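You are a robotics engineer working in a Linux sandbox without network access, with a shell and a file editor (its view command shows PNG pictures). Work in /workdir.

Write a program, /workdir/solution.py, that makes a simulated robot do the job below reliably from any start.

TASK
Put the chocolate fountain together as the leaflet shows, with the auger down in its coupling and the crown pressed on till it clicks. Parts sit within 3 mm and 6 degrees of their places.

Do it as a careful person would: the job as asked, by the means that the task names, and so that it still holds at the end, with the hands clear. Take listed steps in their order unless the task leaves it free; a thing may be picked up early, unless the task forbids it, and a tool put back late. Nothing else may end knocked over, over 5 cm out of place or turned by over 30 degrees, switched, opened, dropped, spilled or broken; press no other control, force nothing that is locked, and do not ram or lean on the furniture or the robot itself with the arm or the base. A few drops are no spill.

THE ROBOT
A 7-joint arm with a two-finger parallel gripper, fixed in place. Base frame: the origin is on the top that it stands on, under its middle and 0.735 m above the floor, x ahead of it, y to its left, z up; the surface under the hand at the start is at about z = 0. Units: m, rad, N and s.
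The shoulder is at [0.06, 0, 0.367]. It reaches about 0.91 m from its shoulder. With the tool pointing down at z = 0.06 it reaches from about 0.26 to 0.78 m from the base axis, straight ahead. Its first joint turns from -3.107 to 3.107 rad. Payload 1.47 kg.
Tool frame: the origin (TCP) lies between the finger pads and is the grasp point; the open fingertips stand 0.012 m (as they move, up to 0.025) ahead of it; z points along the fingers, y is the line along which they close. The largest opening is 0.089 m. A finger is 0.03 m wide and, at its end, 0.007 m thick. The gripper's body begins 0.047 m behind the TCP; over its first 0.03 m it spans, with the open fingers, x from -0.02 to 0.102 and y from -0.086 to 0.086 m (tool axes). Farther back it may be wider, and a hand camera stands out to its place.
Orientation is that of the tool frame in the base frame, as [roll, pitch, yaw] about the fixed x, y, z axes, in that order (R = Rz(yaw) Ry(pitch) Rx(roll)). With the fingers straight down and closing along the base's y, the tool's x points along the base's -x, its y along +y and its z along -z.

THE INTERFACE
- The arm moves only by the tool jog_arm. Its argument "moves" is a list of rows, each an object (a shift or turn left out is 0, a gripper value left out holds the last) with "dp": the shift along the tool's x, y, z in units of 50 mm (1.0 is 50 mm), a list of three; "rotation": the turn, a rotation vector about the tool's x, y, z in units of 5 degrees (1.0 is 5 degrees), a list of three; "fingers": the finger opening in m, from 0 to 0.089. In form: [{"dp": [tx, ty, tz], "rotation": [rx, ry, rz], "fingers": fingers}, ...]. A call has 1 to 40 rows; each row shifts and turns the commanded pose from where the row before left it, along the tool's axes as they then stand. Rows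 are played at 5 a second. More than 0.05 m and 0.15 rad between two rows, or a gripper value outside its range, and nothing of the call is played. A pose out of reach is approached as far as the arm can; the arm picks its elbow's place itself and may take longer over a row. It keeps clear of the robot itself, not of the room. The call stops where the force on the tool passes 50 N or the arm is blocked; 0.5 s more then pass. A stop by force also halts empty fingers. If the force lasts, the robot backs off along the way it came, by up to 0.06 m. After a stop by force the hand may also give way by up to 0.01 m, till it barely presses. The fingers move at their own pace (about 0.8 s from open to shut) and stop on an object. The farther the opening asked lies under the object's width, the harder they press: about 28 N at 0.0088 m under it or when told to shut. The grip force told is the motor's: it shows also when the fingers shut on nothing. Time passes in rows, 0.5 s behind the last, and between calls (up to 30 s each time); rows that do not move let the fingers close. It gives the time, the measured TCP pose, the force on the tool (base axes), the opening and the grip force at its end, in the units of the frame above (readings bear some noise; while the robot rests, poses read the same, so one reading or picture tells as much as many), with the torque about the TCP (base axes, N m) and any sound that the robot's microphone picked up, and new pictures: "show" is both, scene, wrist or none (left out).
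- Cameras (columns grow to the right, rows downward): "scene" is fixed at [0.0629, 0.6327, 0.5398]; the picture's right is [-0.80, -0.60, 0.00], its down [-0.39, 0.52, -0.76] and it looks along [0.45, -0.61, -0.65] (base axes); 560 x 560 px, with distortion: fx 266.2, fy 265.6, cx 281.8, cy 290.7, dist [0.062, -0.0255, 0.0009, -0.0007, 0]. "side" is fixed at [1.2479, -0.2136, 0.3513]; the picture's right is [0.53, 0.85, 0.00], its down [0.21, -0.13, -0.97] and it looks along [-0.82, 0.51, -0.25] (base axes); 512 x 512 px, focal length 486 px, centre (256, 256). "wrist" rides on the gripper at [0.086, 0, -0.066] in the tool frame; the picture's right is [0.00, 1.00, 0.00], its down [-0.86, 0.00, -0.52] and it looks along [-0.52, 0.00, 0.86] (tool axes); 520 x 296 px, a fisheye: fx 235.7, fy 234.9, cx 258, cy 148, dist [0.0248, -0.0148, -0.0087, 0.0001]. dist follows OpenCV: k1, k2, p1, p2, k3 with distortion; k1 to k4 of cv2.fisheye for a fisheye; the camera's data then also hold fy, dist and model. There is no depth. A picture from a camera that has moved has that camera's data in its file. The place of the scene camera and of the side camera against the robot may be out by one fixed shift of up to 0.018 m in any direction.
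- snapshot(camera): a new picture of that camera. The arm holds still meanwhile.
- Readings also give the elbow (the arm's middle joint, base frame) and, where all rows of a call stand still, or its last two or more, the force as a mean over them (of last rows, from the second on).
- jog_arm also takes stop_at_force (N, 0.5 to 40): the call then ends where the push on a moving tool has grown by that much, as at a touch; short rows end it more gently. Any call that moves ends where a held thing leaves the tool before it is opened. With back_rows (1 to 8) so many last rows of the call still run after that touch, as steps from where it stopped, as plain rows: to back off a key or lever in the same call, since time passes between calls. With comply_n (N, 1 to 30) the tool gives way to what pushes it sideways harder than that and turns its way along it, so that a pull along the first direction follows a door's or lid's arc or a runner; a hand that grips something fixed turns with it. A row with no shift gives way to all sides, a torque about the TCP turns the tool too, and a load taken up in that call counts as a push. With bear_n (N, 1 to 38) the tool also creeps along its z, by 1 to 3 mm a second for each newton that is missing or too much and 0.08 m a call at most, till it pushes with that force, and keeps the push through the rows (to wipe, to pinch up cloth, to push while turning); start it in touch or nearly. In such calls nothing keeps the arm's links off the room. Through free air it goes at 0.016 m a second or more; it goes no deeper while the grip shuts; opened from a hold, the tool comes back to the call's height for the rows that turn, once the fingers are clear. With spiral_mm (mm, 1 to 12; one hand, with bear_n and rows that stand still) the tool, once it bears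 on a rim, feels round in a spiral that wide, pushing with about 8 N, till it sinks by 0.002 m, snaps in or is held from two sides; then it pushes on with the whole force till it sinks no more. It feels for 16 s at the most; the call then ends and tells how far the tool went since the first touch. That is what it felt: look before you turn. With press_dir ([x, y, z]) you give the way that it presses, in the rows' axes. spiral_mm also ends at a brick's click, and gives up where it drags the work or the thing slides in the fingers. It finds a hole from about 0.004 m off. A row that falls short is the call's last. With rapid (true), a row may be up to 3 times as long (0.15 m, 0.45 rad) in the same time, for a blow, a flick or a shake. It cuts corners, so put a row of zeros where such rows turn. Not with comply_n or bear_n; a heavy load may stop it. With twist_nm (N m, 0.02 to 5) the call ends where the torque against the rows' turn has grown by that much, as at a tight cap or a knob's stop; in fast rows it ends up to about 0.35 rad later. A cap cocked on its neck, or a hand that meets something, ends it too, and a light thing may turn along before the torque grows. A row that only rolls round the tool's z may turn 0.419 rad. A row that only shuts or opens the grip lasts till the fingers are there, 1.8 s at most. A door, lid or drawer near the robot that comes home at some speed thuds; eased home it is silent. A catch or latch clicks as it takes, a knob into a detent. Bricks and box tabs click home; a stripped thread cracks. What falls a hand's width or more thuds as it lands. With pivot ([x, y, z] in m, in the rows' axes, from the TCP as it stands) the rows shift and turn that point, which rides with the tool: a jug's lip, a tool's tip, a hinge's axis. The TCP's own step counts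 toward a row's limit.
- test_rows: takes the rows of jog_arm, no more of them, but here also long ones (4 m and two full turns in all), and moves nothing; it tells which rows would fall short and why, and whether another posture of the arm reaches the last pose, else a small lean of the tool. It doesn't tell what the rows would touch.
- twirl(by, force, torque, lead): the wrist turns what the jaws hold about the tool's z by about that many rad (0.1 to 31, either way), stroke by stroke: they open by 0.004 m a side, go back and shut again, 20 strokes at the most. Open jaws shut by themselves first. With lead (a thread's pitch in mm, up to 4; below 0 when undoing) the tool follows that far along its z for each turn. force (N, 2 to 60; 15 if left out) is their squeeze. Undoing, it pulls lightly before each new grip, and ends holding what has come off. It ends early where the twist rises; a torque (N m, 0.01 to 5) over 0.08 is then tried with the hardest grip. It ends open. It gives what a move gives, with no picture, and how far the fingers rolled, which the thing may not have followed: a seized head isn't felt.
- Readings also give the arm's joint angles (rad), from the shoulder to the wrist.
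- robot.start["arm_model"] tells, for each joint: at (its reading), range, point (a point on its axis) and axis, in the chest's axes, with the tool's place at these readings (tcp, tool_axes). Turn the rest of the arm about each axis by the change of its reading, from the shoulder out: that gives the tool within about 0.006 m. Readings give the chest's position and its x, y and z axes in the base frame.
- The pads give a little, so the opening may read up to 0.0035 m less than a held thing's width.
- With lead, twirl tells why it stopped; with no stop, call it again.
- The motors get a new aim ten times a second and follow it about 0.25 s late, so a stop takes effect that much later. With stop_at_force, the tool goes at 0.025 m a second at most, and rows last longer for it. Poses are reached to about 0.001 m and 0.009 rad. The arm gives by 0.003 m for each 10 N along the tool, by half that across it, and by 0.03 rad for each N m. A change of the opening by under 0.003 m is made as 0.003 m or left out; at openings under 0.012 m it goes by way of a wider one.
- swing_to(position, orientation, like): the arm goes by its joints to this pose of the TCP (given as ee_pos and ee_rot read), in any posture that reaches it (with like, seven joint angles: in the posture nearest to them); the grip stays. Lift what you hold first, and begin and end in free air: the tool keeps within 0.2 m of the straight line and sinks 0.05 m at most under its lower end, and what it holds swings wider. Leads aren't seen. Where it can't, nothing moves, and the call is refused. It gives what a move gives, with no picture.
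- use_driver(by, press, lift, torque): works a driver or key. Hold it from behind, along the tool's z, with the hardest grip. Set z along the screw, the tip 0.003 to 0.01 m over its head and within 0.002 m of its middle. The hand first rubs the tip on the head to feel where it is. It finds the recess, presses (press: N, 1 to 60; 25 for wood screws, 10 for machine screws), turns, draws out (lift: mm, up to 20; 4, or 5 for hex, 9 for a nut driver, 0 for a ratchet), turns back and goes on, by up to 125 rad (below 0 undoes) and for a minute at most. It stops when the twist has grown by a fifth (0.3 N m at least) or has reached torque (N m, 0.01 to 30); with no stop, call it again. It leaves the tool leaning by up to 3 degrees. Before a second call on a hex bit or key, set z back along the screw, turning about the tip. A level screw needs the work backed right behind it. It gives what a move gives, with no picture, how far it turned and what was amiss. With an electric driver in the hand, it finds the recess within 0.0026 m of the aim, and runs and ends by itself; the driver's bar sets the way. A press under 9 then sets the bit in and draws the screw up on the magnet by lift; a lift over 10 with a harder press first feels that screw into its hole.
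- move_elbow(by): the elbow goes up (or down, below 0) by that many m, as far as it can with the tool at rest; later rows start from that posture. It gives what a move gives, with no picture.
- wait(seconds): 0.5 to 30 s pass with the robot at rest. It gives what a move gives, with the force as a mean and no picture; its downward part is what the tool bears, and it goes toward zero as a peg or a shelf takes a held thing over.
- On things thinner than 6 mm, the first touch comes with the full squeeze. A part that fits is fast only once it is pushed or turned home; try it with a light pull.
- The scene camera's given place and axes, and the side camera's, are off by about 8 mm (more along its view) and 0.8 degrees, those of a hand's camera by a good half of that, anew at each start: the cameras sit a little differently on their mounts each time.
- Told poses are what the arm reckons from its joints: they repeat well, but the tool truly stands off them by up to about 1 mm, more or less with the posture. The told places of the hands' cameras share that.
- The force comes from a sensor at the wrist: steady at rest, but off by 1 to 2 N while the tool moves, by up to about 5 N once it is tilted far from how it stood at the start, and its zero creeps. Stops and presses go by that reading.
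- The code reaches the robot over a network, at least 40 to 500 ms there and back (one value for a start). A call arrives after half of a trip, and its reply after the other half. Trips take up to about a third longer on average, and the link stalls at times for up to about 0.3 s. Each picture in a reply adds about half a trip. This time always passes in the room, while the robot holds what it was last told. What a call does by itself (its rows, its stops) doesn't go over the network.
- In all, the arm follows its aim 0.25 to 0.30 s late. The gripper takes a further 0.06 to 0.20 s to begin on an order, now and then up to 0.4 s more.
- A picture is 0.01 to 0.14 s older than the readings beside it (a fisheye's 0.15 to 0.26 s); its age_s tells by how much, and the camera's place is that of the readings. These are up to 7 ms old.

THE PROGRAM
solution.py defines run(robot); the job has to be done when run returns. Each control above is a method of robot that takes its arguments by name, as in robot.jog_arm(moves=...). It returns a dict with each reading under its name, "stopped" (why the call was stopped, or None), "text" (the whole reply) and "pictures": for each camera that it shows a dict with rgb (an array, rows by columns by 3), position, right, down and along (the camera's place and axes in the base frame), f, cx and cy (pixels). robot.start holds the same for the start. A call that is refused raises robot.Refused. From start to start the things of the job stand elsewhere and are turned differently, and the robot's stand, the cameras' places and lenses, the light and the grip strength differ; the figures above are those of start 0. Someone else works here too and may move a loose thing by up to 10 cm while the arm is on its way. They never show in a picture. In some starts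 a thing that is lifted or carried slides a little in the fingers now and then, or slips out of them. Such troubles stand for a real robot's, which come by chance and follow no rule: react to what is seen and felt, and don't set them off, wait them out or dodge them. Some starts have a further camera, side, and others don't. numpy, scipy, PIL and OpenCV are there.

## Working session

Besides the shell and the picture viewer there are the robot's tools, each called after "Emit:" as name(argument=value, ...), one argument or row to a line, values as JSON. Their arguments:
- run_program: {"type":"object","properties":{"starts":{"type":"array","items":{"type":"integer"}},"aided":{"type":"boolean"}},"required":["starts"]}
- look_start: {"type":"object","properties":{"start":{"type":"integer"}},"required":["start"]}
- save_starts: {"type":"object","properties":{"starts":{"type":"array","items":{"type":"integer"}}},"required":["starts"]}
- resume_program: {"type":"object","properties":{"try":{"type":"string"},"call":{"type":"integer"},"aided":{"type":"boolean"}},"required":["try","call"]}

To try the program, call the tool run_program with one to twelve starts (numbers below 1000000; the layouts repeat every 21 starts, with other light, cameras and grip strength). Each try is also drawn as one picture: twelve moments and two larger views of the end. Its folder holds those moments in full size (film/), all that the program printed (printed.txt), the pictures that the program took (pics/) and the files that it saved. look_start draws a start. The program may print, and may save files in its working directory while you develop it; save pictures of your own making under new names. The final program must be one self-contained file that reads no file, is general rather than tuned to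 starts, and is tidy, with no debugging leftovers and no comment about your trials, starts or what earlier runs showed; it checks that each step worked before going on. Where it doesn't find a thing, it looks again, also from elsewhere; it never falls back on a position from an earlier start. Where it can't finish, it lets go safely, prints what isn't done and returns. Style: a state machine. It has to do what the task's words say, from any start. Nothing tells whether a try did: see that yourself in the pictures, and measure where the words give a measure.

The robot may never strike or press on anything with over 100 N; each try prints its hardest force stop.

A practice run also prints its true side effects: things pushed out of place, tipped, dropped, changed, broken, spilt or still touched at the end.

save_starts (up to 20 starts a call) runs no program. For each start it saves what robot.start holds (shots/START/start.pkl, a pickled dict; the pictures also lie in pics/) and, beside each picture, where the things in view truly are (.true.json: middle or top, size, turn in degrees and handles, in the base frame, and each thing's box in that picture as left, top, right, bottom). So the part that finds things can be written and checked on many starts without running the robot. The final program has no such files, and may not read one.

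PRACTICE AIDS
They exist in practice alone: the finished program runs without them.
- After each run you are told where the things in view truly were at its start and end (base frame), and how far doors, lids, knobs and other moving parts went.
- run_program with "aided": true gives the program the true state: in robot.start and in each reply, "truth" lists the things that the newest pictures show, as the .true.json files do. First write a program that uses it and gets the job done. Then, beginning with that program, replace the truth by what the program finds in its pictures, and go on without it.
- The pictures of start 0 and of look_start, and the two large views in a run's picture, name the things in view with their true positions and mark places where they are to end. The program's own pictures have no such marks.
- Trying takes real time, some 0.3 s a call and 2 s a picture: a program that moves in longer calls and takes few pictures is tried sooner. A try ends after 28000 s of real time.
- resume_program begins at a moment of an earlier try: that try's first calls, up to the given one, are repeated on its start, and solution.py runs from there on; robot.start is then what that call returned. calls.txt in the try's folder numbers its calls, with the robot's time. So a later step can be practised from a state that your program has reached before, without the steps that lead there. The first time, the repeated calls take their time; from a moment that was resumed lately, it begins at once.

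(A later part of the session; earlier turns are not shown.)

```bash
cd /workdir && head -c 29000 src/30_job.py
```

```text
# ---------------------------------------------------------------- the job

LOOKING_DOWN = np.radians(31)
SURVEY_SPOTS = [(0.38, -0.07), (0.35, -0.33), (0.45, 0.22), (0.55, -0.15)]
IN_FINGERS = (0.0004, 0.0004, 0.004, 0.03, 0.03)
ON_AXIS = (0.0007, 0.0007, 0.008, 0.02, 0.02)
TWISTS = np.radians([0, 7, -7, 16, -16, 28, -28, 42])
HEADINGS = 36
LYING, OVERTURNED = np.radians([50, 95])
LIFT = 0.031
MOST_VISITS = 9


@dataclass
class Hold:
    """How a part sits in the fingers: its foot and its axes (z up, x along its square) in tool axes.

    A part that was taken as it lay has to be set down, at one of the `tilts` (degrees), and taken anew.
    """
    part: Part
    foot: np.ndarray
    frame: np.ndarray
    tilts: tuple = ()

    @classmethod
    def planned(cls, part, lean):
        """The hold in which the lowest corner of the leaning pads is at the part's grip depth."""
        frame, slope = tool_axes(0, lean).T, np.tan(abs(lean)) + 1e-6
        inward = np.clip(0.002 * (1 / slope - slope), -0.004, PAD_HALF_WIDTH)
        side = 1 if lean >= 0 else -1
        grip = np.array([-side * PAD_HALF_WIDTH, 0, fingertip(part.width)]) + side * inward * frame[:, 0]
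        return cls(part, grip - (part.shape.height - part.depth) * frame[:, 2], frame)

    @classmethod
    def across_rod(cls, part, band, lean, roll):
        """A hold on one band of a rod that lies, with the pads just clear of what it lies on."""
        radius, high, _, low = band
        frame = turn(roll * UP) @ tool_axes(0, lean).T
        back = (max(radius - 0.003, 0.0065) - PAD_HALF_WIDTH * np.cos(lean)) / np.sin(lean)
        foot = (fingertip(2 * radius) - back) * UP - max((low + high) / 2, low + 0.021) * frame[:, 2]
        return cls(replace(part, width=2 * radius, opening=2 * radius + 0.016), foot, frame,
                   (0,) if part is AUGER else (0, -92, 92))

    @classmethod
    def by_sleeve(cls, part, lean):
        """A hold on the sleeve of a crown that lies upside down."""
        hold = cls.planned(replace(part, width=0.041, opening=0.06), lean)
        return cls(hold.part, hold.foot + part.shape.height * hold.frame[:, 2], hold.frame * [-1, 1, -1], (-92, -80, 80, 92))

    @classmethod
    def by_skirt(cls, part, roll):
        """A hold on the rim of an overturned dome, with a finger on either face of its skirt."""
        r, z, radius, _ = part.shape.bands[-1]
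        inward, tangent = np.array([radius - r, 0, z]) / np.hypot(radius - r, z), level(np.pi / 2)
        frame = turn(roll * UP) @ np.array([tangent, np.cross(inward, tangent), inward])
        foot = (fingertip(0.003) - 0.013) * UP + radius * frame[:, 0]
        return cls(replace(part, width=0.003, opening=0.026), foot, frame, (35, 45, 55, 65))

    @property
    def lying(self):
        return bool(self.tilts)

    def tool_pose(self, foot, frame):
        axes = frame @ self.frame.T
        return foot - axes @ self.foot, axes

    def body(self, place, axes):
        return Body(self.part.shape, place + axes @ self.foot, axes @ self.frame[:, 2], askew=self.lying)

    def balls(self):
        shape, size = self.part.shape, min(0.012, self.part.shape.radius)
        heights = np.linspace(size, shape.height - size, 2 + int(shape.height / 0.03))
        centres = np.array([(shape.radius - size) * level(a) + z * UP for z in heights for a in around(16)])
        return np.column_stack([self.foot + centres @ self.frame.T, np.full(len(centres), size + 0.001)])


class Job:
    """The state machine. Each state is a method that returns the next state.

    survey -> see_fountain -> grasp -> carry -> seat -> inspect -> grasp ... -> press_crown -> finish.
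    A state that fails raises Trouble; `recover` then leads through put_back, review or search to a new grasp.
    """

    def __init__(self, robot):
        self.robot, self.arm = robot, Arm(robot)
        self.mount, self.tint, self.overviews = 0 * MOUNT_DOUBTS, np.ones(3), []
        self.axis, self.leaflet = None, None
        self.shaft_turn, self.shaft_seen_at = 0.0, None
        self.loose, self.homes = {}, {}
        self.fitted, self.clicked = 0, False
        self.hold, self.way_out = None, None
        self.setbacks = 0

    def run(self):
        state, visits = self.survey, Counter()
        while state:
            visits[state, self.fitted] += 1
            if visits[state, self.fitted] > MOST_VISITS:
                state = self.finish
            try:
                state = state()
            except (Trouble, self.robot.Refused) as trouble:
                print(f"{state.__name__}, {self.part.name}: {trouble}")
                state = None if state == self.finish else self.recover(state)

    # ---- what is known

    @property
    def part(self):
        return LEAFLET_ORDER[min(self.fitted, len(LEAFLET_ORDER) - 1)]

    @property
    def fountain(self):
        return Body(FOUNTAINS[self.fitted], self.axis)

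    @property
    def held(self):
        return self.hold.body(self.arm.place, self.arm.axes)

    def others(self):
        return [body for name, body in self.loose.items() if name != self.part.name]

    def layers(self):
        return [Body(part.shape, self.axis + part.seat * UP) for part in LEAFLET_ORDER[:self.fitted]]

    def room(self, work=None, hold=None):
        """The things on the table; `work` is the part or the fountain that the hand may come close to.

        To reach a part that has fallen among the others, the hand may come closer to them.
        """
        fountain = [(*self.axis[:2], 0.085, 0.0, 0.06), (*self.axis[:2], 0.063, 0.0, 0.076), (*self.axis[:2], 0.008, 0.0, 0.1)]
        fountain += [post for body in self.layers() for post in body.posts()]
        body = None if hold or self.hold else self.loose.get(self.part.name)
        own, trim = body.posts() if body else [], 0.008 if body and body.askew else 0.0
        rest = [(x, y, radius - trim, foot, top - trim) for other in self.others() for x, y, radius, foot, top in other.posts()]
        if work == "fountain":
            return Room(rest, fountain, self.leaflet)
        if body and self.on_fountain(body):
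            over = [post for post in fountain if body.askew and post[4] > body.top[2] + 0.02]
            return Room(rest + over, fountain + own, self.leaflet)
        return Room(rest + fountain, own, self.leaflet)

    def on_fountain(self, body):
        return flat_distance(body.centre, self.axis) < 0.1 and body.lowest > 0.06

    def gripping(self, hold=None):
        return abs(self.arm.gap - (self.hold or hold).part.width) < 0.006

    def check_grip(self, hold=None):
        if not self.gripping(hold):
            raise Trouble("it is not in the fingers")

    # ---- looking

    def picture(self):
        self.arm.rest()
        picture = self.robot.snapshot(camera="wrist")["pictures"]["wrist"]
        return View(picture, self.arm, self.mount, self.tint)

    def look(self, target, distance, room, facing=None, unlike=(), slant=0.0):
        """A picture from over a target, if possible facing one way, and turned against some other pictures."""
        routes, costs = [], []
        for lean in np.radians([0, 15, 30]):
            for heading in around(16) + (facing or 0.0):
                axes = tool_axes(heading, LOOKING_DOWN + lean)
                eye = target + distance * (UP - np.tan(lean + 0.12) * level(heading))
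                routes.append([(eye - axes @ CAMERA_IN_TOOL, axes)])
                alike = sum(max(0, 1 + np.cos(heading - bearing(view.axes[:, 0]))) for view in unlike)
                askew = 0 if facing is None else abs(wrap(heading - facing, np.pi))
                costs.append(3 * abs(lean - slant) + 0.3 * alike + 2 * askew)
        if self.arm.gap < OPEN - 0.004:
            self.arm.fingers(OPEN)
        self.arm.begin(self.arm.plans(routes, room, costs), room)
        return self.picture()

    def look_twice(self, target, distance):
        first = self.look(target + 0.03 * UP, distance, self.room())
        return [first, self.look(target + 0.03 * UP, distance + 0.06, self.room(), unlike=[first] * 2)]

    def look_from_two_sides(self, target, distance, posts=()):
        room = self.room()
        room.work.extend(posts)
        first = self.look(target, distance, room, slant=np.radians(15))
        return [first, self.look(target, distance, room, unlike=[first] * 6, slant=np.radians(15))]

    def guesses(self, views, middle, reach, *heights):
        return find_askew(views, self.part.shape, middle, reach, heights, self.layers() + self.others(), self.leaflet)

    def make_out(self, guesses):
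        """Whether a closer look shows the part, however it lies, at one of these guesses; if so, notes its pose."""
        for guess in guesses:
            views, low = self.look_from_two_sides(guess.centre, 0.19, guess.posts()), max(0.0, guess.lowest - 0.02)
            found = self.guesses(views, guess.centre, 0.03, low, low + 0.04)
            if found and found[0].match > SURE_MATCH:
                self.loose[self.part.name] = self.as_it_stands(views, found[0])
                return True
        return False

    @staticmethod
    def as_it_stands(views, body):
        """A part that is low and all but upright stands level, on a tray or on the table beside it."""
        if body.tilt > np.radians(4) or body.lowest > TRAY_RIM:
            return body
        on_tray = max(painted(view, body, (("teal", 1, body.shape.radius + 0.006, 0),)) for view in views) > 0.5
        return Body(body.shape, at_height(body.top, TRAY_FLOOR * on_tray))

    def learn_mount(self, views, bodies):
        """Works out how the camera sits from the places at which these pictures show the same things."""
        for reach in (0.016, 0.005):
            found = [(view, name, spot(view, body.shape, body.foot, reach, most=1))
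                     for view in views for name, body in bodies.items() if steep(view, body.top)]
            sightings = [entry for entry in found if entry[2].match > CLEAR_MATCH]
            if len(sightings) < 8:
                raise Trouble("too few things show clearly")
            self.mount, places = calibrate(sightings, self.mount)
            for view in views:
                view.remount(self.mount)
            for name, place in places.items():
                bodies[name].foot = at_height(place, bodies[name].foot[2])

    def name_parts(self, views, reach):
        """Finds the loose parts that are still missing, the big ones first."""
        for part in sorted(LEAFLET_ORDER, key=lambda part: -part.shape.radius):
            if part.name not in self.loose:
                body = find(views, part.shape, self.axis + TRAY_FLOOR * UP, reach, [self.fountain, *self.loose.values()])
                self.loose.update({part.name: body} if body else {})

    # ---- states: finding things

    def find_base(self, room):
        """Finds the base from high up and makes sure of it from right above. Returns the two pictures."""
        for x, y in SURVEY_SPOTS:
            first = self.look(np.array([x, y, 0.0]), 0.62, room, facing=0.0)
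            self.tint = self.tint * first.balance()
            base = spot(first, BASE, np.array([x, y, 0.0]), 0.5)
            if base.match > GOOD_MATCH:
                leaflet = find_leaflet(first, base.foot)
                second = self.look(base.foot, 0.5, room, facing=leaflet and bearing(leaflet[1]))
                base = spot(second, BASE, base.foot, 0.03)
                if base.match > GOOD_MATCH:
                    self.axis = at_height(base.foot, 0)
                    return [first, second]
        raise Trouble("the base is not to be seen")

    def survey(self):
        """Finds the base, the leaflet and the parts from above."""
        high, low = (Room([(0.45, 0.0, 1.2, -1.0, top)], []) for top in (0.29, 0.18))
        self.arm.shift(max(0.0, 0.4 - self.arm.place[2]) * UP)
        views = self.find_base(high)
        leaflet = find_leaflet(views[1], self.axis)
        if leaflet is None or abs(views[1].axes[:, 1] @ leaflet[1]) > 0.6:
            views.append(self.look(self.axis, 0.5, high, facing=leaflet and bearing(leaflet[1]), unlike=views[1:]))
            leaflet = find_leaflet(views[2], self.axis) or leaflet
        if leaflet is None:
            raise Trouble("the leaflet is not to be seen")
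        self.leaflet = low.leaflet = leaflet
        along = np.cross(leaflet[1], UP)
        for way in (-0.26, 0.26):
            views.append(self.look(self.axis + way * along - 0.02 * leaflet[1], 0.37, low, unlike=views[1:]))
        base, self.loose = self.fountain, {}
        rough = {part.name: best_of(spot(view, part.shape, self.axis + TRAY_FLOOR * UP, 0.45) for view in views[-2:])
                 for part in (BASIN, LARGE, MEDIUM, SIEVE, SMALL, CROWN, COUPLING)}
        self.learn_mount(views, {"base": base, **rough})
        self.axis = base.foot
        self.name_parts(views[1:], 0.5)
        for way in (-0.16, 0.16, 0.32, -0.32):
            if len(self.loose) < len(LEAFLET_ORDER):
                views.append(self.look(self.axis + way * along, 0.44, low, unlike=views[2:]))
                self.learn_mount(views, {"base": base, **self.loose})
                self.name_parts(views[1:], 0.55)
        missing = [part.name for part in LEAFLET_ORDER if part.name not in self.loose]
        if missing:
            raise Trouble(f"not to be seen: {', '.join(missing)}")
        self.overviews, self.homes = views, {name: (body.foot, 0.0) for name, body in self.loose.items()}
        return self.see_fountain

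    def see_fountain(self):
        """Measures where the fountain stands and how its shaft is turned; the first time, also the camera's mount."""
        shape, views = FOUNTAINS[self.fitted], []
        for _ in range(7):
            views.append(self.look(self.fountain.top, 0.135, self.room(), unlike=views[-1:] * 2))
            body = spot(views[-1], shape, self.axis, 0.015)
            if body.match < GOOD_MATCH or flat_distance(body.foot, self.axis) > 0.012:
                self.find_fountain()
                views = []
            elif len(views) == 3 or self.fitted > 2:
                break
        else:
            raise Trouble("the fountain does not show clearly")
        if self.overviews:
            self.learn_mount(self.overviews + views, {"base": self.fountain, **self.loose})
            self.overviews = []
        self.axis = at_height(np.median([spot(view, shape, self.axis, 0.015).foot for view in views], 0), 0)
        self.see_shaft(views)
        return self.next_step()

    def see_shaft(self, views):
        """Measures how the square shaft, or the square hole of the coupling on it, is turned."""
        turns = [square_turn(view, self.fountain.top, 0.0055 if self.fitted < 2 else 0.007) for view in views]
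        self.shaft_turn = min(turns, key=lambda angle: np.abs(wrap(np.array(turns) - angle, np.pi / 2)).sum())
        self.shaft_seen_at = self.axis

    def find_fountain(self):
        """Looks for the fountain from farther off, after it has been moved."""
        self.arm.shift(0.1 * UP)
        for distance in (0.36, 0.48):
            body = find(self.look_twice(self.axis, distance), FOUNTAINS[self.fitted], self.axis, distance / 2)
            if body:
                self.axis = at_height(body.foot, 0)
                return
        raise Trouble("the fountain is not to be seen")

    def search(self):
        """Looks for the part, standing or fallen, around its last known place, then along both trays and before them."""
        part, back = self.part, self.leaflet[1]
        last = self.loose.pop(part.name).foot if part.name in self.loose else self.axis
        spots = [self.axis + way * np.cross(back, UP) - ahead * back for ahead in (0, 0.25) for way in (0, -0.28, 0.28)]
        for middle in [at_height(last, 0)] + sorted(spots, key=lambda place: flat_distance(place, last)):
            try:
                views = self.look_twice(middle, 0.3)
            except NoWay:
                continue
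            body = find(views, part.shape, middle + TRAY_FLOOR * UP, 0.3, [self.fountain, *self.others()])
            if body and (part.shape.is_rod or not self.make_out([body])):
                self.loose[part.name] = self.as_it_stands(views, body)
            if body or self.make_out(self.guesses(views, middle, 0.22, 0, 0.018)):
                return self.grasp
        raise Trouble("it is not to be seen")

    # ---- states: fitting a part

    def next_step(self):
        if self.fitted < len(LEAFLET_ORDER):
            return self.grasp if self.part.name in self.loose else self.search
        return self.finish if self.clicked else self.press_crown

    def seat_plans(self, hold):
        """Ways to look at the fountain past or through the held part, and to lower that onto its seat."""
        part, below = hold.part, self.fountain
        hover = self.axis + (part.entry + 0.028) * UP
        lead = below.placed(below.shape.points[below.shape.points[:, 2] >= min(below.shape.points[:, 2].max(), part.entry)])
        routes, offset = [], None
        for angle in self.shaft_turn + around(4) if part.square else around(24):
            frame = turn(angle * UP)
            place, axes = hold.tool_pose(hover, frame)
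            ahead = np.cross(UP, axes[:, 1])
            if offset is None:
                offsets = np.arange(-0.06, 0.031, 0.003)
                hidden = [Body(part.shape, hover + shift * ahead).hides(place + axes @ CAMERA_IN_TOOL + shift * ahead, lead)
                          for shift in offsets]
                offset = offsets[np.argmin(np.convolve(np.mean(hidden, 1), [1, 1, 1], "same")[1:-1]
                                           + 4 * np.abs(offsets[1:-1])) + 1]
            stops = [self.axis + z * UP for z in np.linspace(hover[2], part.seat, 3)]
            routes.append([hold.tool_pose(foot, frame) for foot in [hover + offset * ahead, *stops]])
        return self.arm.plans(routes, self.room("fountain"), gap=part.width, load=hold.balls(), at_work=True)

    def stand_plans(self, hold):
        """Ways to set the held part down, as upright as can be, at its own place or where the basin stood.

        A part that is let go leaning on its rim will tip onto that place.
        """
        part, (home, square) = self.part, self.homes[self.part.name]
        places = [home] + [self.homes[BASIN.name][0]] * (hold.lying and part is not AUGER)
        places = [place + self.way_clear_of_plate(place) if self.under_plate(place) else place for place in places]
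        angles = square + around(4) if part is AUGER else around(24)
        routes, costs = [], []
        for place, tilt, angle in product(places, np.radians(hold.tilts or [0]), angles):
            frame = turn(angle * UP) @ turn([0, tilt, 0])
            body = Body(part.shape, 0 * UP, frame[:, 2])
            aside = -body.centre if abs(tilt) > np.radians(70) else part.shape.radius * (level(angle) - frame[:, 0])
            routes.append([hold.tool_pose(place + at_height(aside, z - body.lowest), frame) for z in (0.039, 0)])
            costs.append(6 * abs(tilt))
        return self.arm.plans(routes, self.room(hold=hold), costs, gap=hold.part.width, load=hold.balls(), at_work=True)

    def holds(self, body):
        """The holds in which the part may be taken, best first."""
        part, rolls = self.part, (0, np.pi)
        if part.shape.is_rod and body.tilt > LYING:
            bands = [band for band in part.shape.bands if band[1] - band[3] > 0.025]
            return [Hold.across_rod(part, band, lean, roll) for lean, band, roll in product(np.radians([62, 75, 90]), bands, rolls)]
        if body.tilt < OVERTURNED:
            return [Hold.planned(part, lean) for lean in np.radians(part.leans)]
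        if part is CROWN:
            return [Hold.by_sleeve(part, lean) for lean in np.radians([60, 52])]
        return [Hold.by_skirt(part, roll) for roll in rolls if part in DOMES]

    def grasp_plans(self, body):
        """Ways to take the part, each with its hold, that leave a way to put it on the fountain or to stand it up."""
        options = []
        for rank, hold in enumerate(self.holds(body)):
            if options and options[0][0].cost < 0.3 * rank:
                break
            onward = self.stand_plans(hold) if hold.lying else self.seat_plans(hold)
            angles = bearing(body.up) + around(1 if hold.lying and body.shape.is_rod else HEADINGS)
            poses = [hold.tool_pose(body.foot, body.frame @ turn(angle * UP)) for angle in angles]
            for along_fingers in (False, True)[body.askew:] if onward else ():
                routes = [[(place + (hold.part.depth + 0.04) * (-axes[:, 2] if along_fingers else body.up), axes),
                           (place, axes), (place + LIFT * UP, axes)] for place, axes in poses]
                cost = 0.3 * (rank + along_fingers) + onward[0].cost + self.attempt_bias(len(routes))
                cost += [4 * self.hidden_share(body, route[:2]) + body.askew * self.slant(route[1][1]) for route in routes]
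                plans = self.arm.plans(routes, self.room(), cost, gap=hold.part.opening, at_work=True)
                options = sorted(options + [(plan, hold) for plan in plans[:4]], key=lambda option: option[0].cost)
        return options

    def hidden_share(self, body, poses):
        """How much of a body's top the other parts would hide from the camera in the worse of some tool poses."""
        points = body.top + np.array([0.012 * level(angle) for angle in around(6)])
        tall = [other for other in self.others() if other.top[2] > body.top[2] + 0.02]
        return max([other.hides(place + axes @ CAMERA_IN_TOOL, points).mean() for place, axes in poses for other in tall],
                   default=0.0)

    @staticmethod
    def slant(axes):
        """A cost on tool axes that do not come from above, with the fingers at one height."""
        return 5 * abs(axes[2, 1]) + 2 * (1 + axes[2, 2])

    def attempt_bias(self, count):
        """A small cost on each heading that changes with every setback, so that a new try differs."""
        return 0.25 * min(self.setbacks, 1) * np.cos(around(count) + 2.4 * self.setbacks)

    def grasp(self):
        """Takes the part, looking at it from before the fingers, between them and after they close."""
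        part, arm, known = self.part, self.arm, self.loose[self.part.name]
        options = self.grasp_plans(known)
        arm.fingers(max([hold.part.opening for _, hold in options[:1]], default=part.opening))
        plan = arm.begin([plan for plan, _ in options], self.room())
        hold, axes = next(hold for option, hold in options if option is plan), plan.route[0][1]
        if abs(arm.gap - hold.part.opening) > 0.003:
            arm.fingers(hold.part.opening)

        view = self.picture()
        middle = at_height(known.foot, known.top[2] - part.shape.height)
        body = refit(view, known) if known.askew else spot(view, part.shape, middle, 0.03, self.others(), 5, part is AUGER)
        if body.match < 0.8 * GOOD_MATCH:
            raise Trouble("it is not where it was")
        self.loose[part.name] = body
        if np.linalg.norm(body.top - known.top) > 0.007 or angle_between(body.up, known.up) > np.radians(5):
            return self.grasp
        axes = tipping(known.up, body.up) @ axes
        square = square_turn(view, at_height(body.foot, TRAY_RIM), 0.15, "teal") if part is AUGER else 0.0
        self.way_out = plan.route[0][0] - plan.route[1][0]
        grip = hold.foot + part.shape.height * hold.frame[:, 2]
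        arm.go(body.top - axes @ grip + self.way_out, axes)
        arm.go(body.top - axes @ grip + 0.003 * UP, step=0.01, stop_at_force=7)

        view = self.picture()
        body = fit(view, body, window=5)
        if body.match < 0.7 * GOOD_MATCH or np.linalg.norm(body.top - self.loose[part.name].top) > 0.003 * (1 + body.askew):
            raise Trouble("it has moved")
        square = square_turn(view, body.top, 0.007) if part is COUPLING else square
        arm.bring(grip, body.top, within=0.001, tries=1)
        arm.fingers(hold.part.width - 0.012)

        view = self.picture()
        self.check_grip(hold)
        across, meant = arm.axes[:, 1], hold.body(arm.place, arm.axes)
        up = tipping(body.up, body.up - body.askew * across * (across @ (body.up - meant.up))) @ body.up
        top = body.top - across * (across @ (body.top - meant.top))
        centred = Body(part.shape, top - part.shape.height * up, up, askew=body.askew)
        gripped = fit(view, centred, play_of(body) / 5)
        gripped = gripped if gripped.match > GOOD_MATCH else centred
        self.take_hold(hold, gripped, gripped.frame @ turn(square * UP))
        if not body.askew and not self.on_fountain(body):
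            self.homes[part.name] = gripped.foot, square
        return self.lift

    def take_hold(self, hold, body, frame):
        arm = self.arm
        self.hold = replace(hold, foot=arm.axes.T @ (body.foot - arm.place), frame=arm.axes.T @ frame)
        arm.load = self.hold.balls()

    def under_plate(self, foot):
        """Whether the part, lifted straight up from there, would catch under the robot's plate."""
        shape = self.part.shape
        return shape.height < PLATE[0, 2] and plate_gap(at_height(foot, PLATE[:, 2].mean())) < shape.radius + 0.008

    def way_clear_of_plate(self, foot):
        """The shortest level shift that takes a low part out from under the robot's plate."""
        radius, room = self.part.shape.radius, self.room()
        shifts = np.array([length * level(angle) for length in np.arange(0, 0.08, 0.005) for angle in around(16)])
        gaps = [room.gaps(at_height(foot, z) + shifts, with_work=False) - radius for z in (0.02, PLATE[:, 2].mean())]
        return shifts[np.argmax(np.minimum(np.min(gaps, 0), 0.012) - 0.1 * np.linalg.norm(shifts, axis=1))]

    def lift(self):
        """Lifts the part clear and checks how it sits in the fingers."""
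        arm, held = self.arm, self.held
        if self.on_fountain(held):
            arm.go(arm.aim[0] + max(LIFT, self.part.entry + 0.02 - held.lowest) * UP, stop_at_force=15)
        else:
            top = arm.aim[0][2] + LIFT
            if self.under_plate(held.foot):
                arm.go(arm.aim[0] + 0.013 * UP)
                arm.go(arm.aim[0] + self.way_clear_of_plate(held.foot), step=0.015)
            arm.go(arm.aim[0] + (top - arm.aim[0][2]) * (held.up if self.part is AUGER and not self.hold.lying else UP), step=0.012)
        self.way_out = None
        if self.hold.lying:
            return self.put_back
        if self.check_hold(self.picture()) and self.setbacks < 3:
            raise Trouble("it slid in the fingers")
        return self.carry

    def check_hold(self, view):
        """Measures the part in the fingers again; tells whether it has slid."""
        self.check_grip()
        before = self.held
        fits = [fit(view, before, IN_FINGERS, window=4, start=-drop * UP) for drop in (0, 0.004, 0.008)]
        body = max(fits, key=lambda body: body.match + MATCH_NOISE * (abs(body.top[2] - before.top[2]) < 0.0028))
        if body.match < 0.7 * GOOD_MATCH or angle_between(body.up, before.up) > np.radians(4):
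            raise Trouble("it has turned in the fingers")
        slid = body.top[2] < before.top[2] - 0.0028 or flat_distance(body.top, before.top) > 0.0015
        body = Body(before.shape, before.foot + slid * (body.top - before.top), before.up)
        if self.part is AUGER and not self.hold.lying and flat_distance(body.foot, self.axis) > 0.1:
            body = leaning(view, body)
        self.take_hold(self.hold, body, tipping(before.up, body.up) @ self.arm.axes @ self.hold.frame)
        return slid

    def carry(self):
        """Takes the part over the fountain and looks at both."""
        plan = self.arm.begin(self.seat_plans(self.hold), self.room("fountain"))
        view = self.picture()
        self.check_hold(view)
        seen = self.fountain_past_part(view)
        if seen.match < GOOD_MATCH or self.part.square and flat_distance(seen.foot, self.shaft_seen_at) > 0.02:
            raise Trouble("the fountain is not where it was")
        moved, self.axis = flat_distance(seen.foot, self.axis), at_height(seen.foot, 0)
        if moved > 0.005:
            return self.carry
        self.arm.go(*plan.route[1])
        return self.seat

    def fountain_past_part(self, view):
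        """The fountain as it shows past the held part. The basin leaves just the shaft to be seen, through its hole."""
        if self.part is BASIN:
            return Body(BASE, self.axis, match=painted(view, self.fountain, SHAFT_PAINT))
        seen = refit(view, self.fountain, [self.held])
        if seen.match > CLEAR_MATCH:
            return seen
        elsewhere = spot(view, self.fountain.shape, self.axis, 0.12, [self.held], most=8)
        return elsewhere if elsewhere.match > seen.match + MATCH_NOISE else seen
```

```bash
cd /workdir && tail -c +29001 src/30_job.py
```

```text
    def lower(self, seat, entry, twists):
        """Lowers the held part onto a seat. Where it sticks, it feels for the hole and is turned a little."""
        arm, foot, start = self.arm, self.hold.foot, self.arm.aim[1]
        for twist in twists:
            arm.bring(foot, at_height(seat, entry + 0.005), turn(twist * UP) @ start)
            for _ in range(3):
                arm.shift((seat[2] - 0.003 - self.held.foot[2]) * UP, step=0.003, stop_at_force=4)
                self.check_grip()
                left = self.held.foot[2] - seat[2]
                if left < 0.005:
                    if left > 0.0015:
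                        arm.bear(7)
                    return
                arm.bear(8, spiral_mm=3)
                self.check_grip()
                if self.held.foot[2] - seat[2] > left - 0.002 or flat_distance(self.held.foot, seat) > (0.006 if self.part.square else 0.012):
                    break
            arm.go(arm.aim[0] + (entry + 0.005 - self.held.foot[2]) * UP, stop_at_force=15)
        raise Trouble("it does not go down to its seat")

    def let_go(self):
        arm, part = self.arm, self.part
        self.loose[part.name] = Body(part.shape, self.held.foot)
        arm.fingers(self.hold.part.width + 0.015)
        backward = self.hold.lying or part in DOMES
        self.hold, arm.load = None, NO_LOAD
        self.way_out = -0.06 * arm.axes[:, 2] if backward else (part.depth + 0.03) * UP
        self.withdraw()

    def withdraw(self):
        way_out, self.way_out = self.way_out, None
        if way_out is not None:
            self.arm.shift(way_out, step=0.02)

    def seat(self):
        """Sets the part down on the fountain. Those with much play are shifted onto its axis before they are let go."""
        part, seat = self.part, self.axis + self.part.seat * UP
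        self.arm.sounds.clear()
        self.lower(seat, part.entry, TWISTS if part.square else [0.0, 0.0])
        if part in (TOWER, SIEVE) and 0.0008 < flat_distance(self.held.foot, seat) < 0.004:
            self.arm.shift(at_height(seat - self.held.foot, 0), stop_at_force=3)
        self.let_go()
        return self.inspect

    def in_place(self, body):
        return abs(body.foot[2] - self.part.seat) < 0.0055 and angle_between(body.up, UP) < np.radians(5)

    def on_axis(self, view, heights):
        """The part as it shows best on the fountain's axis, tried at several heights."""
        fits = [fit(view, Body(self.part.shape, self.axis + z * UP), ON_AXIS, [self.fountain], window=4) for z in heights]
        body = max(fits, key=lambda body: body.match + MATCH_NOISE * self.in_place(body))
        body.match *= painted(view, body)
        return body

    def count_in(self, views):
        """Takes the part as fitted."""
        self.loose.pop(self.part.name, None)
        self.fitted, self.setbacks = self.fitted + 1, 0
        if self.part is AUGER:
            self.see_shaft(views)
        return self.next_step()

    def inspect(self):
        """Checks in a picture that the part sits where the leaflet shows it."""
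        view = self.picture()
        whole = refit(view, Body(FOUNTAINS[self.fitted + 1], self.axis))
        if whole.match > GOOD_MATCH:
            self.axis = at_height(whole.foot, 0)
            body = self.on_axis(view, [self.part.seat, self.part.seat + 0.012])
            if body.match > GOOD_MATCH and self.in_place(body):
                return self.count_in([view])
        return self.review

    def press_crown(self):
        """Presses in the crown's cup with the fingers nearly shut, harder and harder, till it clicks."""
        arm, gap = self.arm, 0.012
        arm.fingers(gap)
        tips, crown = fingertip(gap) * UP, Body(CROWN.shape, self.axis + CROWN.seat * UP)
        routes = [[(crown.top + (fingertip(gap) + z) * UP, tool_axes(heading, 0)) for z in (0.035, -0.016)]
                  for heading in around(12)]
        room = self.room("fountain")
        arm.begin(arm.plans(routes, room, self.attempt_bias(len(routes)), at_work=True), room)
        seen = refit(self.picture(), crown)
        if seen.match < GOOD_MATCH or flat_distance(seen.foot, self.axis) > 0.005:
            raise Trouble("the crown is not where it was")
        self.way_out = 0.05 * UP
        arm.bring(tips, seen.top - 0.002 * UP, within=0.0006)
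        if not arm.shift(-0.018 * UP, step=0.002, stop_at_force=3):
            raise Trouble("the fingers missed the crown")
        touch = arm.place
        for force in (10, 18, 26, 32, 38):
            if "snap" in arm.sounds or flat_distance(arm.place, touch) > 0.006:
                break
            arm.bear(force, at_height(touch - arm.place, 0))
        else:
            if "snap" not in arm.sounds:
                arm.shift(-0.002 * UP, step=0.0005)
        self.clicked = "snap" in arm.sounds
        if not self.clicked:
            raise Trouble("the crown did not click")
        self.withdraw()
        return self.see_fountain

    # ---- states: after a setback

    def recover(self, state):
        """Chooses how to go on after a state has failed."""
        self.setbacks += 1
        if self.clicked:
            return self.finish
        if self.fitted == len(LEAFLET_ORDER):
            self.fitted -= 1
            self.loose[CROWN.name] = Body(CROWN.shape, self.axis + CROWN.seat * UP)
        if self.hold and not self.gripping():
            self.loose[self.part.name] = Body(self.part.shape, at_height(self.held.foot, TRAY_FLOOR))
            self.hold, self.arm.load, self.way_out = None, NO_LOAD, self.way_out if state == self.lift else 0.03 * UP
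        if self.hold:
            return self.put_back
        if self.shaft_seen_at is None:
            return self.survey
        return self.back_off

    def back_off(self):
        """Opens the fingers, draws them away and looks at things anew."""
        self.arm.fingers(max(self.arm.gap, self.part.opening))
        self.withdraw()
        last = self.loose.get(self.part.name)
        return self.review if last is None or flat_distance(last.foot, self.axis) < 0.13 else self.search

    def put_back(self):
        """Sets the held part down on a tray, to take it anew."""
        part, arm, home = self.part, self.arm, self.homes[self.part.name][0]
        away = flat_distance(self.held.foot, home) > 0.08 or self.held.tilt > np.radians(4)
        if flat_distance(self.held.foot, self.axis) < 0.03:
            arm.go(arm.aim[0] + max(0.0, part.entry + 0.02 - self.held.foot[2]) * UP, stop_at_force=15)
        if away:
            home = self.hold.body(*arm.begin(self.stand_plans(self.hold), self.room()).route[-1]).foot
        elif self.under_plate(home):
            home = home + self.way_clear_of_plate(home)
        self.check_grip()
        if part is AUGER:
            before = self.hold.frame[:, 2]
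            self.check_hold(self.picture())
            if angle_between(before, self.hold.frame[:, 2]) > 0.01:
                return self.carry
            self.lower(home, SOCKET_TOP, TWISTS)
        else:
            arm.go(arm.aim[0] + at_height(home - self.held.foot, 0))
            arm.shift((home[2] - 0.004 - self.held.foot[2]) * UP, step=0.004, stop_at_force=4)
        tipped = self.held.tilt > np.radians(20)
        self.let_go()
        self.loose[part.name].foot[2] = home[2]
        return self.search if tipped else self.see_fountain if away else self.grasp

    def review(self):
        """Looks from two sides whether the part is on the fountain: in its place, stuck above it or askew."""
        part = self.part
        views = self.look_from_two_sides(self.axis + (part.entry + part.shape.height) * UP, 0.14)
        whole = best_of(spot(view, shape, self.axis, 0.1) for view in views for shape in FOUNTAINS[self.fitted:][:2])
        if whole.match > GOOD_MATCH:
            self.axis = at_height(whole.foot, 0)
            first, second = (self.on_axis(view, np.arange(part.seat, part.entry + 0.012, 0.006)) for view in views)
            if first.match + second.match > 2 * CLEAR_MATCH and abs(first.foot[2] - second.foot[2]) < 0.006:
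                self.loose[part.name] = best_of([first, second])
                return self.count_in(views) if self.in_place(self.loose[part.name]) else self.grasp
        if self.make_out(self.guesses(views, self.axis, 0.09, 0.07, part.entry + 0.02)):
            return self.grasp
        return self.search if whole.match > GOOD_MATCH else self.see_fountain

    def finish(self):
        """Lets go, takes the hand clear and tells how things stand."""
        undone = [part.name for part in LEAFLET_ORDER[self.fitted:]]
        if undone or not self.clicked:
            print("Not done:", ", ".join([f"the {name} is not fitted" for name in undone] or ["the crown has not clicked"]))
        else:
            print("The fountain is together and its crown has clicked.")
        if self.hold and self.gripping():
            self.arm.shift(-self.held.foot[2] * UP, step=0.005, stop_at_force=4)
            self.let_go()
        self.withdraw()
        self.arm.shift(0.04 * UP)


def run(robot):
    Job(robot).run()
```

```bash
cd /workdir && cat dev/logwrap.py dev/harness.py dev/sum.sh dev/show.py; ls runs | tail -30
```

```text
# ======== development logging ========
np.set_printoptions(precision=4,suppress=True,linewidth=200)
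import pickle,builtins,traceback,time as _time
LOGF=open('log.txt','w')
def log(*a,**k): builtins.print(*a,**k,file=LOGF,flush=True)
def print(*a): builtins.print(*[str(x)[:160] for x in a]); log('PRINT',*a)
NAMES={'chocolate fountain base':'base','fountain basin':'basin','drive coupling':'drive coupling','auger':'auger','fountain tower':'tower','lump sieve':'lump sieve','large tier':'large tier','medium tier':'medium tier','small tier':'small tier','fountain crown':'crown','chocolate fountain leaflet':'leaflet'}
def mm(v): return np.round(np.array(v)*1000,1).tolist()
import os
DROP=False
START=int(os.getcwd().split('start')[-1]) if 'start' in os.getcwd() else int(_time.time())
RNG=np.random.default_rng(START)
ONLY=None
class Stop(BaseException): pass
class Log:
    plan={n:str(RNG.choice(m)) for n,m in (('basin',['','','early','mid','late']),('tower',['early','early','early','mid','late']),('large tier',['','early','mid','late']),('medium tier',['','early','mid','late']),('small tier',['','mid','late']),('crown',['early','mid','late']))}
    def __init__(s,r): s.r=r; s.start=r.start; s.Refused=r.Refused; s.T={}; s.n=0; s.job=None; s.inh=None; s.q=None; s.state=''; s.t=0; s.tr(r.start)
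    def foot(s,n):
        t=s.T[n]; return np.array([*t['centre'][:2],t['foot_top_z'][0]])
    def tr(s,o):
        J=s.job; held=J.part.name if J and J.hold else None
        if not held: s.inh=None
        for t in o.get('truth') or []:
            if t['name'] in NAMES:
                n=NAMES[t['name']]; old=s.T.get(n); s.T[n]=t
                if n==held:
                    c=J.arm.axes.T@(np.array(t['centre'])-J.arm.place) if 'ee_pos' not in o else Rotation.from_euler('xyz',o['ee_rot']).as_matrix().T@(np.array(t['centre'])-o['ee_pos'])
                    if s.inh is not None and np.linalg.norm(c-s.inh)>0.0028: log('EVENT inhand',n,s.n,s.t,mm(c-s.inh),'tilt',t['tilt'],t['centre'],'gap',o.get('finger_gap'),o.get('stopped')); s.inh=c
                    if s.inh is None: s.inh=c
                elif old is not None and np.linalg.norm(np.array(old['centre'])-t['centre'])>0.0035: log('EVENT moved',n,s.n,s.t,old['centre'],t['centre'],old['yaw'],t['yaw'],t['tilt'],'tcp',o.get('ee_pos'))
    def drop(s,k):
        J=s.job; name=J.part.name; a=J.arm
        if ONLY and name!=ONLY or name not in s.plan: return None
        near=flat_distance(J.hold.body(np.array(k['position']),Rotation.from_euler('xyz',k['orientation']).as_matrix()).foot,J.axis)<0.08
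        mode=s.plan[name]
        if mode=='early': f=RNG.uniform(0.3,1)
        elif mode=='mid' and near: f=RNG.uniform(0.3,0.9)
        elif mode=='late' and near and J.hold.body(np.array(k['position']),Rotation.from_euler('xyz',k['orientation']).as_matrix()).foot[2]<J.part.entry+0.035: f=1
        else: return None
        del s.plan[name]
        q=a.joints+f*(np.array(k['like'])-a.joints); p,R,_,_=a.chain.forward(q); p=p[0]+(mode=='late')*at_height(RNG.normal(0,0.005,3),0); R=turn(RNG.normal(0,0.07,3))@R[0]
        try: s.r.swing_to(position=p.tolist(),like=q.tolist(),orientation=Rotation.from_matrix(R).as_euler('xyz').tolist())
        except s.Refused: return None
        s.r.jog_arm(moves=[{'fingers':J.part.width+0.012}]*2,show='none'); s.r.jog_arm(moves=[{'fingers':max(0.0,J.part.width-0.012)}]*2,show='none')
        o=s.r.wait(seconds=1.0); s.n+=4; s.t=o['t']; s.tr(o); o['stopped']='DROPPED'
        log('EVENT DROP',name,mode,'%.2f'%f,'from',mm(J.hold.body(p,R).foot),'axis',mm(J.axis[:2]),'->',s.T[name]['centre'],s.T[name]['tilt'])
        return o
    def __getattr__(s,n):
        def f(**k):
            if n=='swing_to' and DROP and s.state=='carry' and s.job.hold:
                o=s.drop(k)
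                if o: return o
            try: o=getattr(s.r,n)(**k)
            except s.Refused as e:
                log('  REFUSED',n,s.q,'->',np.array(k.get('like',[])),np.array(k.get('position',[])),e); raise
            s.n+=1; s.t=o.get('t',s.t); s.tr(o); s.q=o.get('joint angles',s.q)
            known=('t','ee_pos','ee_rot','force','mean force','wrist_torque','finger_gap','grasp_force','joint angles','elbow','chest position','chest axes','stopped','text','pictures','truth','taken',"joints allow a turn about the tool's z of")
            ex={a:b for a,b in o.items() if a not in known and not a.startswith('stopped in') and a!='every row is in reach'}
            opt={a:b for a,b in k.items() if a not in('moves','show','position','orientation','like','press_dir')}
            if n=='swing_to': opt=np.round(s.q,2).tolist(),'dq %.2f'%np.abs(np.array(s.q)-k['like']).max()
            if n=='snapshot':
                a=s.job.arm; pickle.dump(dict(pic=o['pictures']['wrist'],p=a.place,R=a.axes,gap=a.gap,q=a.joints,truth=dict(s.T),mount=s.job.mount,tint=s.job.tint),open(f'{s.n:03d}_{s.state}_{s.job.part.name.split()[-1] if s.job.part.name.split()[-1]!="tier" else s.job.part.name.split()[0]}.pkl','wb')); log(f'  #{s.n} snap')
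            elif 'ee_pos' in o: log(f"  #{s.n} {n[:5]} {opt or ''} t{o['t']} p{o['ee_pos']} F{o['force']} g{o['finger_gap']}",(o['stopped'] or '')[:60],ex or '')
            elif ex: log(f'  #{s.n}',n,ex)
            return o
        return f
def _wrap(name):
    f=getattr(Job,name)
    def g(self):
        r=self.robot; r.state=name; part=self.part.name; log('STATE',name,part,'t',r.t,'#',r.n,'cpu %.0f'%_time.process_time())
        if DROP and (self.setbacks>3 or ONLY and self.fitted>[p.name for p in LEAFLET_ORDER].index(ONLY)): builtins.print('STOP fitted',self.fitted); raise Stop
        try: return f(self)
        finally:
            if r.T and self.axis is not None and 'base' in r.T:
                msg=['axis',mm((self.axis-r.foot('base'))[:2])]
                if name in('survey','see_fountain') and not self.fitted: msg+=[{k:mm((b.foot-r.foot(k))[:2]) for k,b in self.loose.items() if k in r.T},'mount',mm(self.mount)]
                if name in('search','review','grasp') and part in self.loose and part in r.T and not self.hold:
                    b=self.loose[part]; msg+=['seen',mm(b.centre-r.T[part]['centre']),'tilt %.0f/%s m %.2f'%(np.degrees(b.tilt),r.T[part]['tilt'],b.match),b.askew]
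                if name=='see_fountain': msg+=['turn %.1f'%wrap(np.degrees(self.shaft_turn)-r.T['base']['yaw'],90)]
                if self.hold and part in r.T:
                    h=self.held; msg+=['held',mm((h.foot+h.top)/2-r.T[part]['centre']),'tilt',r.T[part]['tilt']]
                    if self.part.square: msg+=['sq %.1f'%wrap(np.degrees(bearing(self.arm.axes@self.hold.frame[:,0]))-r.T[part]['yaw'],90)]
                if name in('inspect','review','press_crown') and part in r.T: msg+=['foot',mm(r.foot(part)-at_height(r.foot('base'),0)),'tilt',r.T[part]['tilt']]
                log('  ERR',name,part,*msg)
    g.__name__=name; setattr(Job,name,g)
for _n in 'survey see_fountain search grasp lift carry seat inspect press_crown back_off put_back review finish'.split():
    if hasattr(Job,_n): _wrap(_n)
def run(robot):
    r=Log(robot); r.job=Job(r)
    try: r.job.run()
    except Stop: pass
    except Exception: log(traceback.format_exc()); builtins.print(traceback.format_exc()[-600:])


# ======== drop harness: fit the basin, then put chosen parts down the wrong way and watch the recovery ========
def run(robot):
    r=Log(robot); J=r.job=Job(r); todo=list(TESTS[START%len(TESTS)]); S=dict(phase=0,n=0)
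    carry0,next0=Job.carry,Job.next_step
    def next_step(self):
        if self.fitted==0 or S['phase']: return next0(self)
        if not todo: raise Stop
        name,S['tilt']=todo.pop(0); self.fitted=[p.name for p in LEAFLET_ORDER].index(name); S['phase']=1; self.setbacks=0; return self.grasp
    def carry(self):
        if self.fitted==0: return carry0(self)
        a,part=self.arm,self.part
        if S['phase']==2:
            builtins.print('RECOVERED',part.name,'setbacks',self.setbacks,'t',r.t); log('EVENT RECOVERED',part.name)
            self.put_back(); S['phase']=0; return self.next_step()
        place=self.homes['basin' if part is TOWER else part.name][0]+at_height(RNG.normal(0,0.008,3),0); routes=[]; costs=[]
        for z in (0.006,0.02,0.04,0.06,0.09,0.12):
            for ang in around(12):
                for spin in around(4):
                    f=turn(ang*UP)@turn([0,np.radians(S['tilt']),0])@turn(spin*UP); b=Body(part.shape,0*UP,f[:,2])
                    routes.append([self.hold.tool_pose(place+at_height(-b.centre,z+dz-b.lowest),f) for dz in (0.04,0)]); costs.append(60*z+RNG.uniform(0,1.5))
        pl=a.begin(a.plans(routes,self.room(),costs,at_work=True),self.room()); a.go(*pl.route[1]); low=self.held.lowest
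        a.fingers(OPEN); self.hold,a.load=None,NO_LOAD; a.shift(-0.06*a.axes[:,2]+0.02*UP); a.rest(2); self.loose[part.name]=Body(part.shape,place); S['phase']=2
        a.shift(0.08*UP); self.picture(); log('EVENT PUT',part.name,'from',mm(low),r.T[part.name]['centre'],r.T[part.name]['tilt']); builtins.print('PUT',part.name,r.T[part.name]['tilt'])
        return self.search
    see0=Job.see_fountain
    def see_fountain(self): return see0(self) if self.fitted==0 else self.next_step()
    rec0=Job.recover
    def recover(self,state):
        if self.setbacks>=3 and self.fitted:
            builtins.print('GAVE UP',self.part.name); S['phase']=0
            if self.hold: raise Stop
            t=r.T[self.part.name]; self.arm.fingers(OPEN); self.withdraw(); self.loose[self.part.name]=Body(self.part.shape,at_height(t['centre'],0.02)); return self.next_step()
        return rec0(self,state)
    Job.carry,Job.next_step,Job.see_fountain,Job.recover=carry,next_step,see_fountain,recover
    try: J.run()
    except Stop: pass
    except Exception: log(traceback.format_exc()); builtins.print(traceback.format_exc()[-600:])
TESTS=[[('crown',75),('small tier',110),('medium tier',120),('large tier',120)],[('crown',135),('large tier',125),('medium tier',130),('small tier',150)]]
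#!/bin/sh
cd /workdir
for d in runs/$1_start*; do echo "== $d"; grep -E "^(PRINT|EVENT|  REFUSED|Traceback)" $d/log.txt | grep -vE "EVENT moved crown|has clicked" | grep -vE "EVENT inhand.*None$" | cut -c1-${2:-170} | head -${3:-8}; done
exec(open('/workdir/dev/lib.py').read())
r,k=sys.argv[1:3]; ims=[]
for n in sys.argv[3:]:
    v=load2(glob.glob(f'/workdir/runs/{r}/{n}_*.pkl')[0]); im=cv2.resize(v.rgb[:,:,::-1].copy(),None,fx=1.4,fy=1.4,interpolation=cv2.INTER_CUBIC)
    cv2.circle(im,tuple(np.round(v.project(np.array(v.T[k]['centre']))*1.4).astype(int).tolist()),3,(0,0,255),1); ims.append(label(im,n))
grid(ims,2)
020_start52
020_start53
020_start54
020_start55
021_start56
021_start57
021_start58
021_start59
021_start60
021_start61
022_start62
022_start63
022_start64
022_start65
022_start66
022_start67
023_start68
023_start69
023_start70
023_start71
023_start72
023_start73
023_start74
023_start75
023_start76
023_start77
023_start78
023_start79
024_start89
024_start90
```

```bash
cd /workdir && cat dev/lib.py && grep -nE "^(STATE|PRINT|EVENT|  ERR)" runs/023_start75/log.txt | tail -50 | cut -c1-170; ls runs/023_start75/*.pkl | tail -20
```

```text
import glob,pickle,time,sys
for _f in sorted(glob.glob('/workdir/src/*.py')): exec(compile(open(_f).read(),_f,'exec'))
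sys.path.insert(0,'/workdir'); from mont import mont
np.set_printoptions(precision=2,suppress=True,linewidth=200)
P=dict(basin=BASIN,coupling=COUPLING,auger=AUGER,tower=TOWER,sieve=SIEVE,large=LARGE,medium=MEDIUM,small=SMALL,crown=CROWN)
SH={'base':BASE,**{k:p.shape for k,p in P.items()}}
def tfoot(v,n): t=v.T[n]; return np.array([*t['centre'][:2],t['foot_top_z'][0]])
def draw(v,bodies,others=(),scale=3,crop=None,gain=1.0):
    im=cv2.resize(np.clip(v.rgb[:,:,::-1]*gain,0,255).astype(np.uint8),None,fx=scale,fy=scale,interpolation=cv2.INTER_CUBIC)
    for b in bodies:
        pts=b.foot+b.shape.points@b.frame.T; seen=v.shows(pts,[b,*others])
        for p,s in zip(v.project(pts),seen): cv2.circle(im,tuple(np.round((p+.5)*scale-.5).astype(int).tolist()),1 if s else 0,(0,255,0) if s else (0,0,255),-1)
    if crop is not None:
        c=np.round(v.project(bodies[0].top)*scale).astype(int); im=cv2.copyMakeBorder(im,*[crop]*4,cv2.BORDER_CONSTANT); c=np.clip(c,0,[520*scale,296*scale]); im=im[c[1]:c[1]+2*crop,c[0]:c[0]+2*crop].copy()
    return im
TN={'coupling':'drive coupling','sieve':'lump sieve','large':'large tier','medium':'medium tier','small':'small tier'}
import re,types,functools
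CHAIN=Chain(pickle.load(open('/workdir/shots/0/start.pkl','rb')))
@functools.cache
def joints_of(d):
    Q={}; q=np.zeros(7)
    for l in open(d+'/log.txt'):
        m=re.match(r"  #(\d+) swing \((\[.*?\])",l)
        if m: q=eval(m[2])
        m=re.match(r"  #(\d+) snap",l)
        if m: Q[int(m[1])]=q
    return Q
def load2(f,mount=None,tint=None):
    d=pickle.load(open(f,'rb')); q=d['q'] if 'q' in d else joints_of(f.rsplit('/',1)[0])[int(f.split('/')[-1][:3])]
    arm=types.SimpleNamespace(place=d['p'],axes=d['R'],gap=d['gap'],joints=np.array(q),chain=CHAIN)
    m=d['mount'] if mount is None else mount; m=np.r_[m,np.zeros(13-len(m))]
    v=View(d['pic'],arm,m,d.get('tint',np.ones(3)) if tint is None else tint); v.T=dict(d['truth']); v.name=f; v.rgb=d['pic']['rgb']
    for k,n in TN.items():
        if n in v.T: v.T[k]=v.T[n]
    return v
def label(im,t): cv2.putText(im,t,(4,16),0,0.5,(0,255,255),1); return im
def grid(ims,cols,out='/tmp/a.png'):
    ims=list(ims)+[0*ims[0]]*(-len(ims)%cols); cv2.imwrite(out,np.vstack([np.hstack(ims[i:i+cols]) for i in range(0,len(ims),cols)]))
505:STATE back_off crown t 623.8 # 415 cpu 91
507:  ERR back_off crown axis [0.6, 0.5]
508:STATE search crown t 624.8 # 416 cpu 91
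567:  ERR search crown axis [0.6, 0.5] seen [152.9, -189.0, 26.9] tilt 21/71 m 0.57 True
568:STATE grasp crown t 732.2 # 474 cpu 114
570:  ERR grasp crown axis [0.6, 0.5] seen [152.9, -189.0, 26.9] tilt 21/71 m 0.57 True
571:PRINT grasp, crown: the arm has no posture for it
572:STATE back_off crown t 735.6 # 475 cpu 115
574:  ERR back_off crown axis [0.6, 0.5]
575:STATE search crown t 736.6 # 476 cpu 115
634:  ERR search crown axis [0.6, 0.5] seen [157.1, -185.2, 32.7] tilt 22/71 m 0.57 True
635:STATE grasp crown t 846.9 # 534 cpu 139
637:  ERR grasp crown axis [0.6, 0.5] seen [157.1, -185.2, 32.7] tilt 22/71 m 0.57 True
638:PRINT grasp, crown: the arm has no posture for it
639:STATE back_off crown t 850.4 # 535 cpu 140
641:  ERR back_off crown axis [0.6, 0.5]
642:STATE search crown t 851.4 # 536 cpu 140
702:  ERR search crown axis [0.6, 0.5] seen [158.3, -189.1, 25.3] tilt 23/71 m 0.58 True
703:STATE grasp crown t 956.0 # 595 cpu 162
705:  ERR grasp crown axis [0.6, 0.5] seen [158.3, -189.1, 25.3] tilt 23/71 m 0.58 True
706:PRINT grasp, crown: the arm has no posture for it
707:STATE back_off crown t 959.5 # 596 cpu 163
709:  ERR back_off crown axis [0.6, 0.5]
710:STATE search crown t 960.6 # 597 cpu 163
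770:  ERR search crown axis [0.6, 0.5] seen [152.9, -189.0, 26.8] tilt 21/71 m 0.56 True
771:STATE grasp crown t 1067.8 # 656 cpu 186
773:  ERR grasp crown axis [0.6, 0.5] seen [152.9, -189.0, 26.8] tilt 21/71 m 0.56 True
774:PRINT grasp, crown: the arm has no posture for it
775:STATE back_off crown t 1071.5 # 657 cpu 187
777:  ERR back_off crown axis [0.6, 0.5]
778:STATE search crown t 1072.5 # 658 cpu 187
837:  ERR search crown axis [0.6, 0.5]
838:PRINT search, crown: it is not to be seen
839:STATE back_off crown t 1187.2 # 716 cpu 211
841:  ERR back_off crown axis [0.6, 0.5]
842:STATE review crown t 1189.5 # 717 cpu 211
850:  ERR review crown axis [0.4, 0.5] foot [-330.0, -13.0, -6.0] tilt 71
851:STATE press_crown crown t 1200.3 # 724 cpu 216
859:  ERR press_crown crown axis [0.4, 0.5] foot [-330.0, -13.0, -6.0] tilt 71
860:PRINT press_crown, crown: the fingers missed the crown
861:STATE back_off crown t 1215.7 # 732 cpu 216
864:  ERR back_off crown axis [0.4, 0.5]
865:STATE review crown t 1218.5 # 734 cpu 216
877:  ERR review crown axis [0.5, 0.6] foot [-330.0, -13.0, -6.0] tilt 71
878:STATE press_crown crown t 1234.0 # 745 cpu 221
886:  ERR press_crown crown axis [0.5, 0.6] foot [-330.0, -13.0, -6.0] tilt 71
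887:PRINT press_crown, crown: the fingers missed the crown
888:STATE finish crown t 1248.3 # 753 cpu 221
889:PRINT Not done: the crown is not fitted
892:  ERR finish crown axis [0.5, 0.6]
runs/023_start75/662_search_crown.pkl
runs/023_start75/666_search_crown.pkl
runs/023_start75/671_search_crown.pkl
runs/023_start75/677_search_crown.pkl
runs/023_start75/682_search_crown.pkl
runs/023_start75/686_search_crown.pkl
runs/023_start75/689_search_crown.pkl
runs/023_start75/694_search_crown.pkl
runs/023_start75/698_search_crown.pkl
runs/023_start75/701_search_crown.pkl
runs/023_start75/705_search_crown.pkl
runs/023_start75/708_search_crown.pkl
runs/023_start75/712_search_crown.pkl
runs/023_start75/716_search_crown.pkl
runs/023_start75/720_review_crown.pkl
runs/023_start75/724_review_crown.pkl
runs/023_start75/730_press_crown_crown.pkl
runs/023_start75/739_review_crown.pkl
runs/023_start75/745_review_crown.pkl
runs/023_start75/751_press_crown_crown.pkl
```

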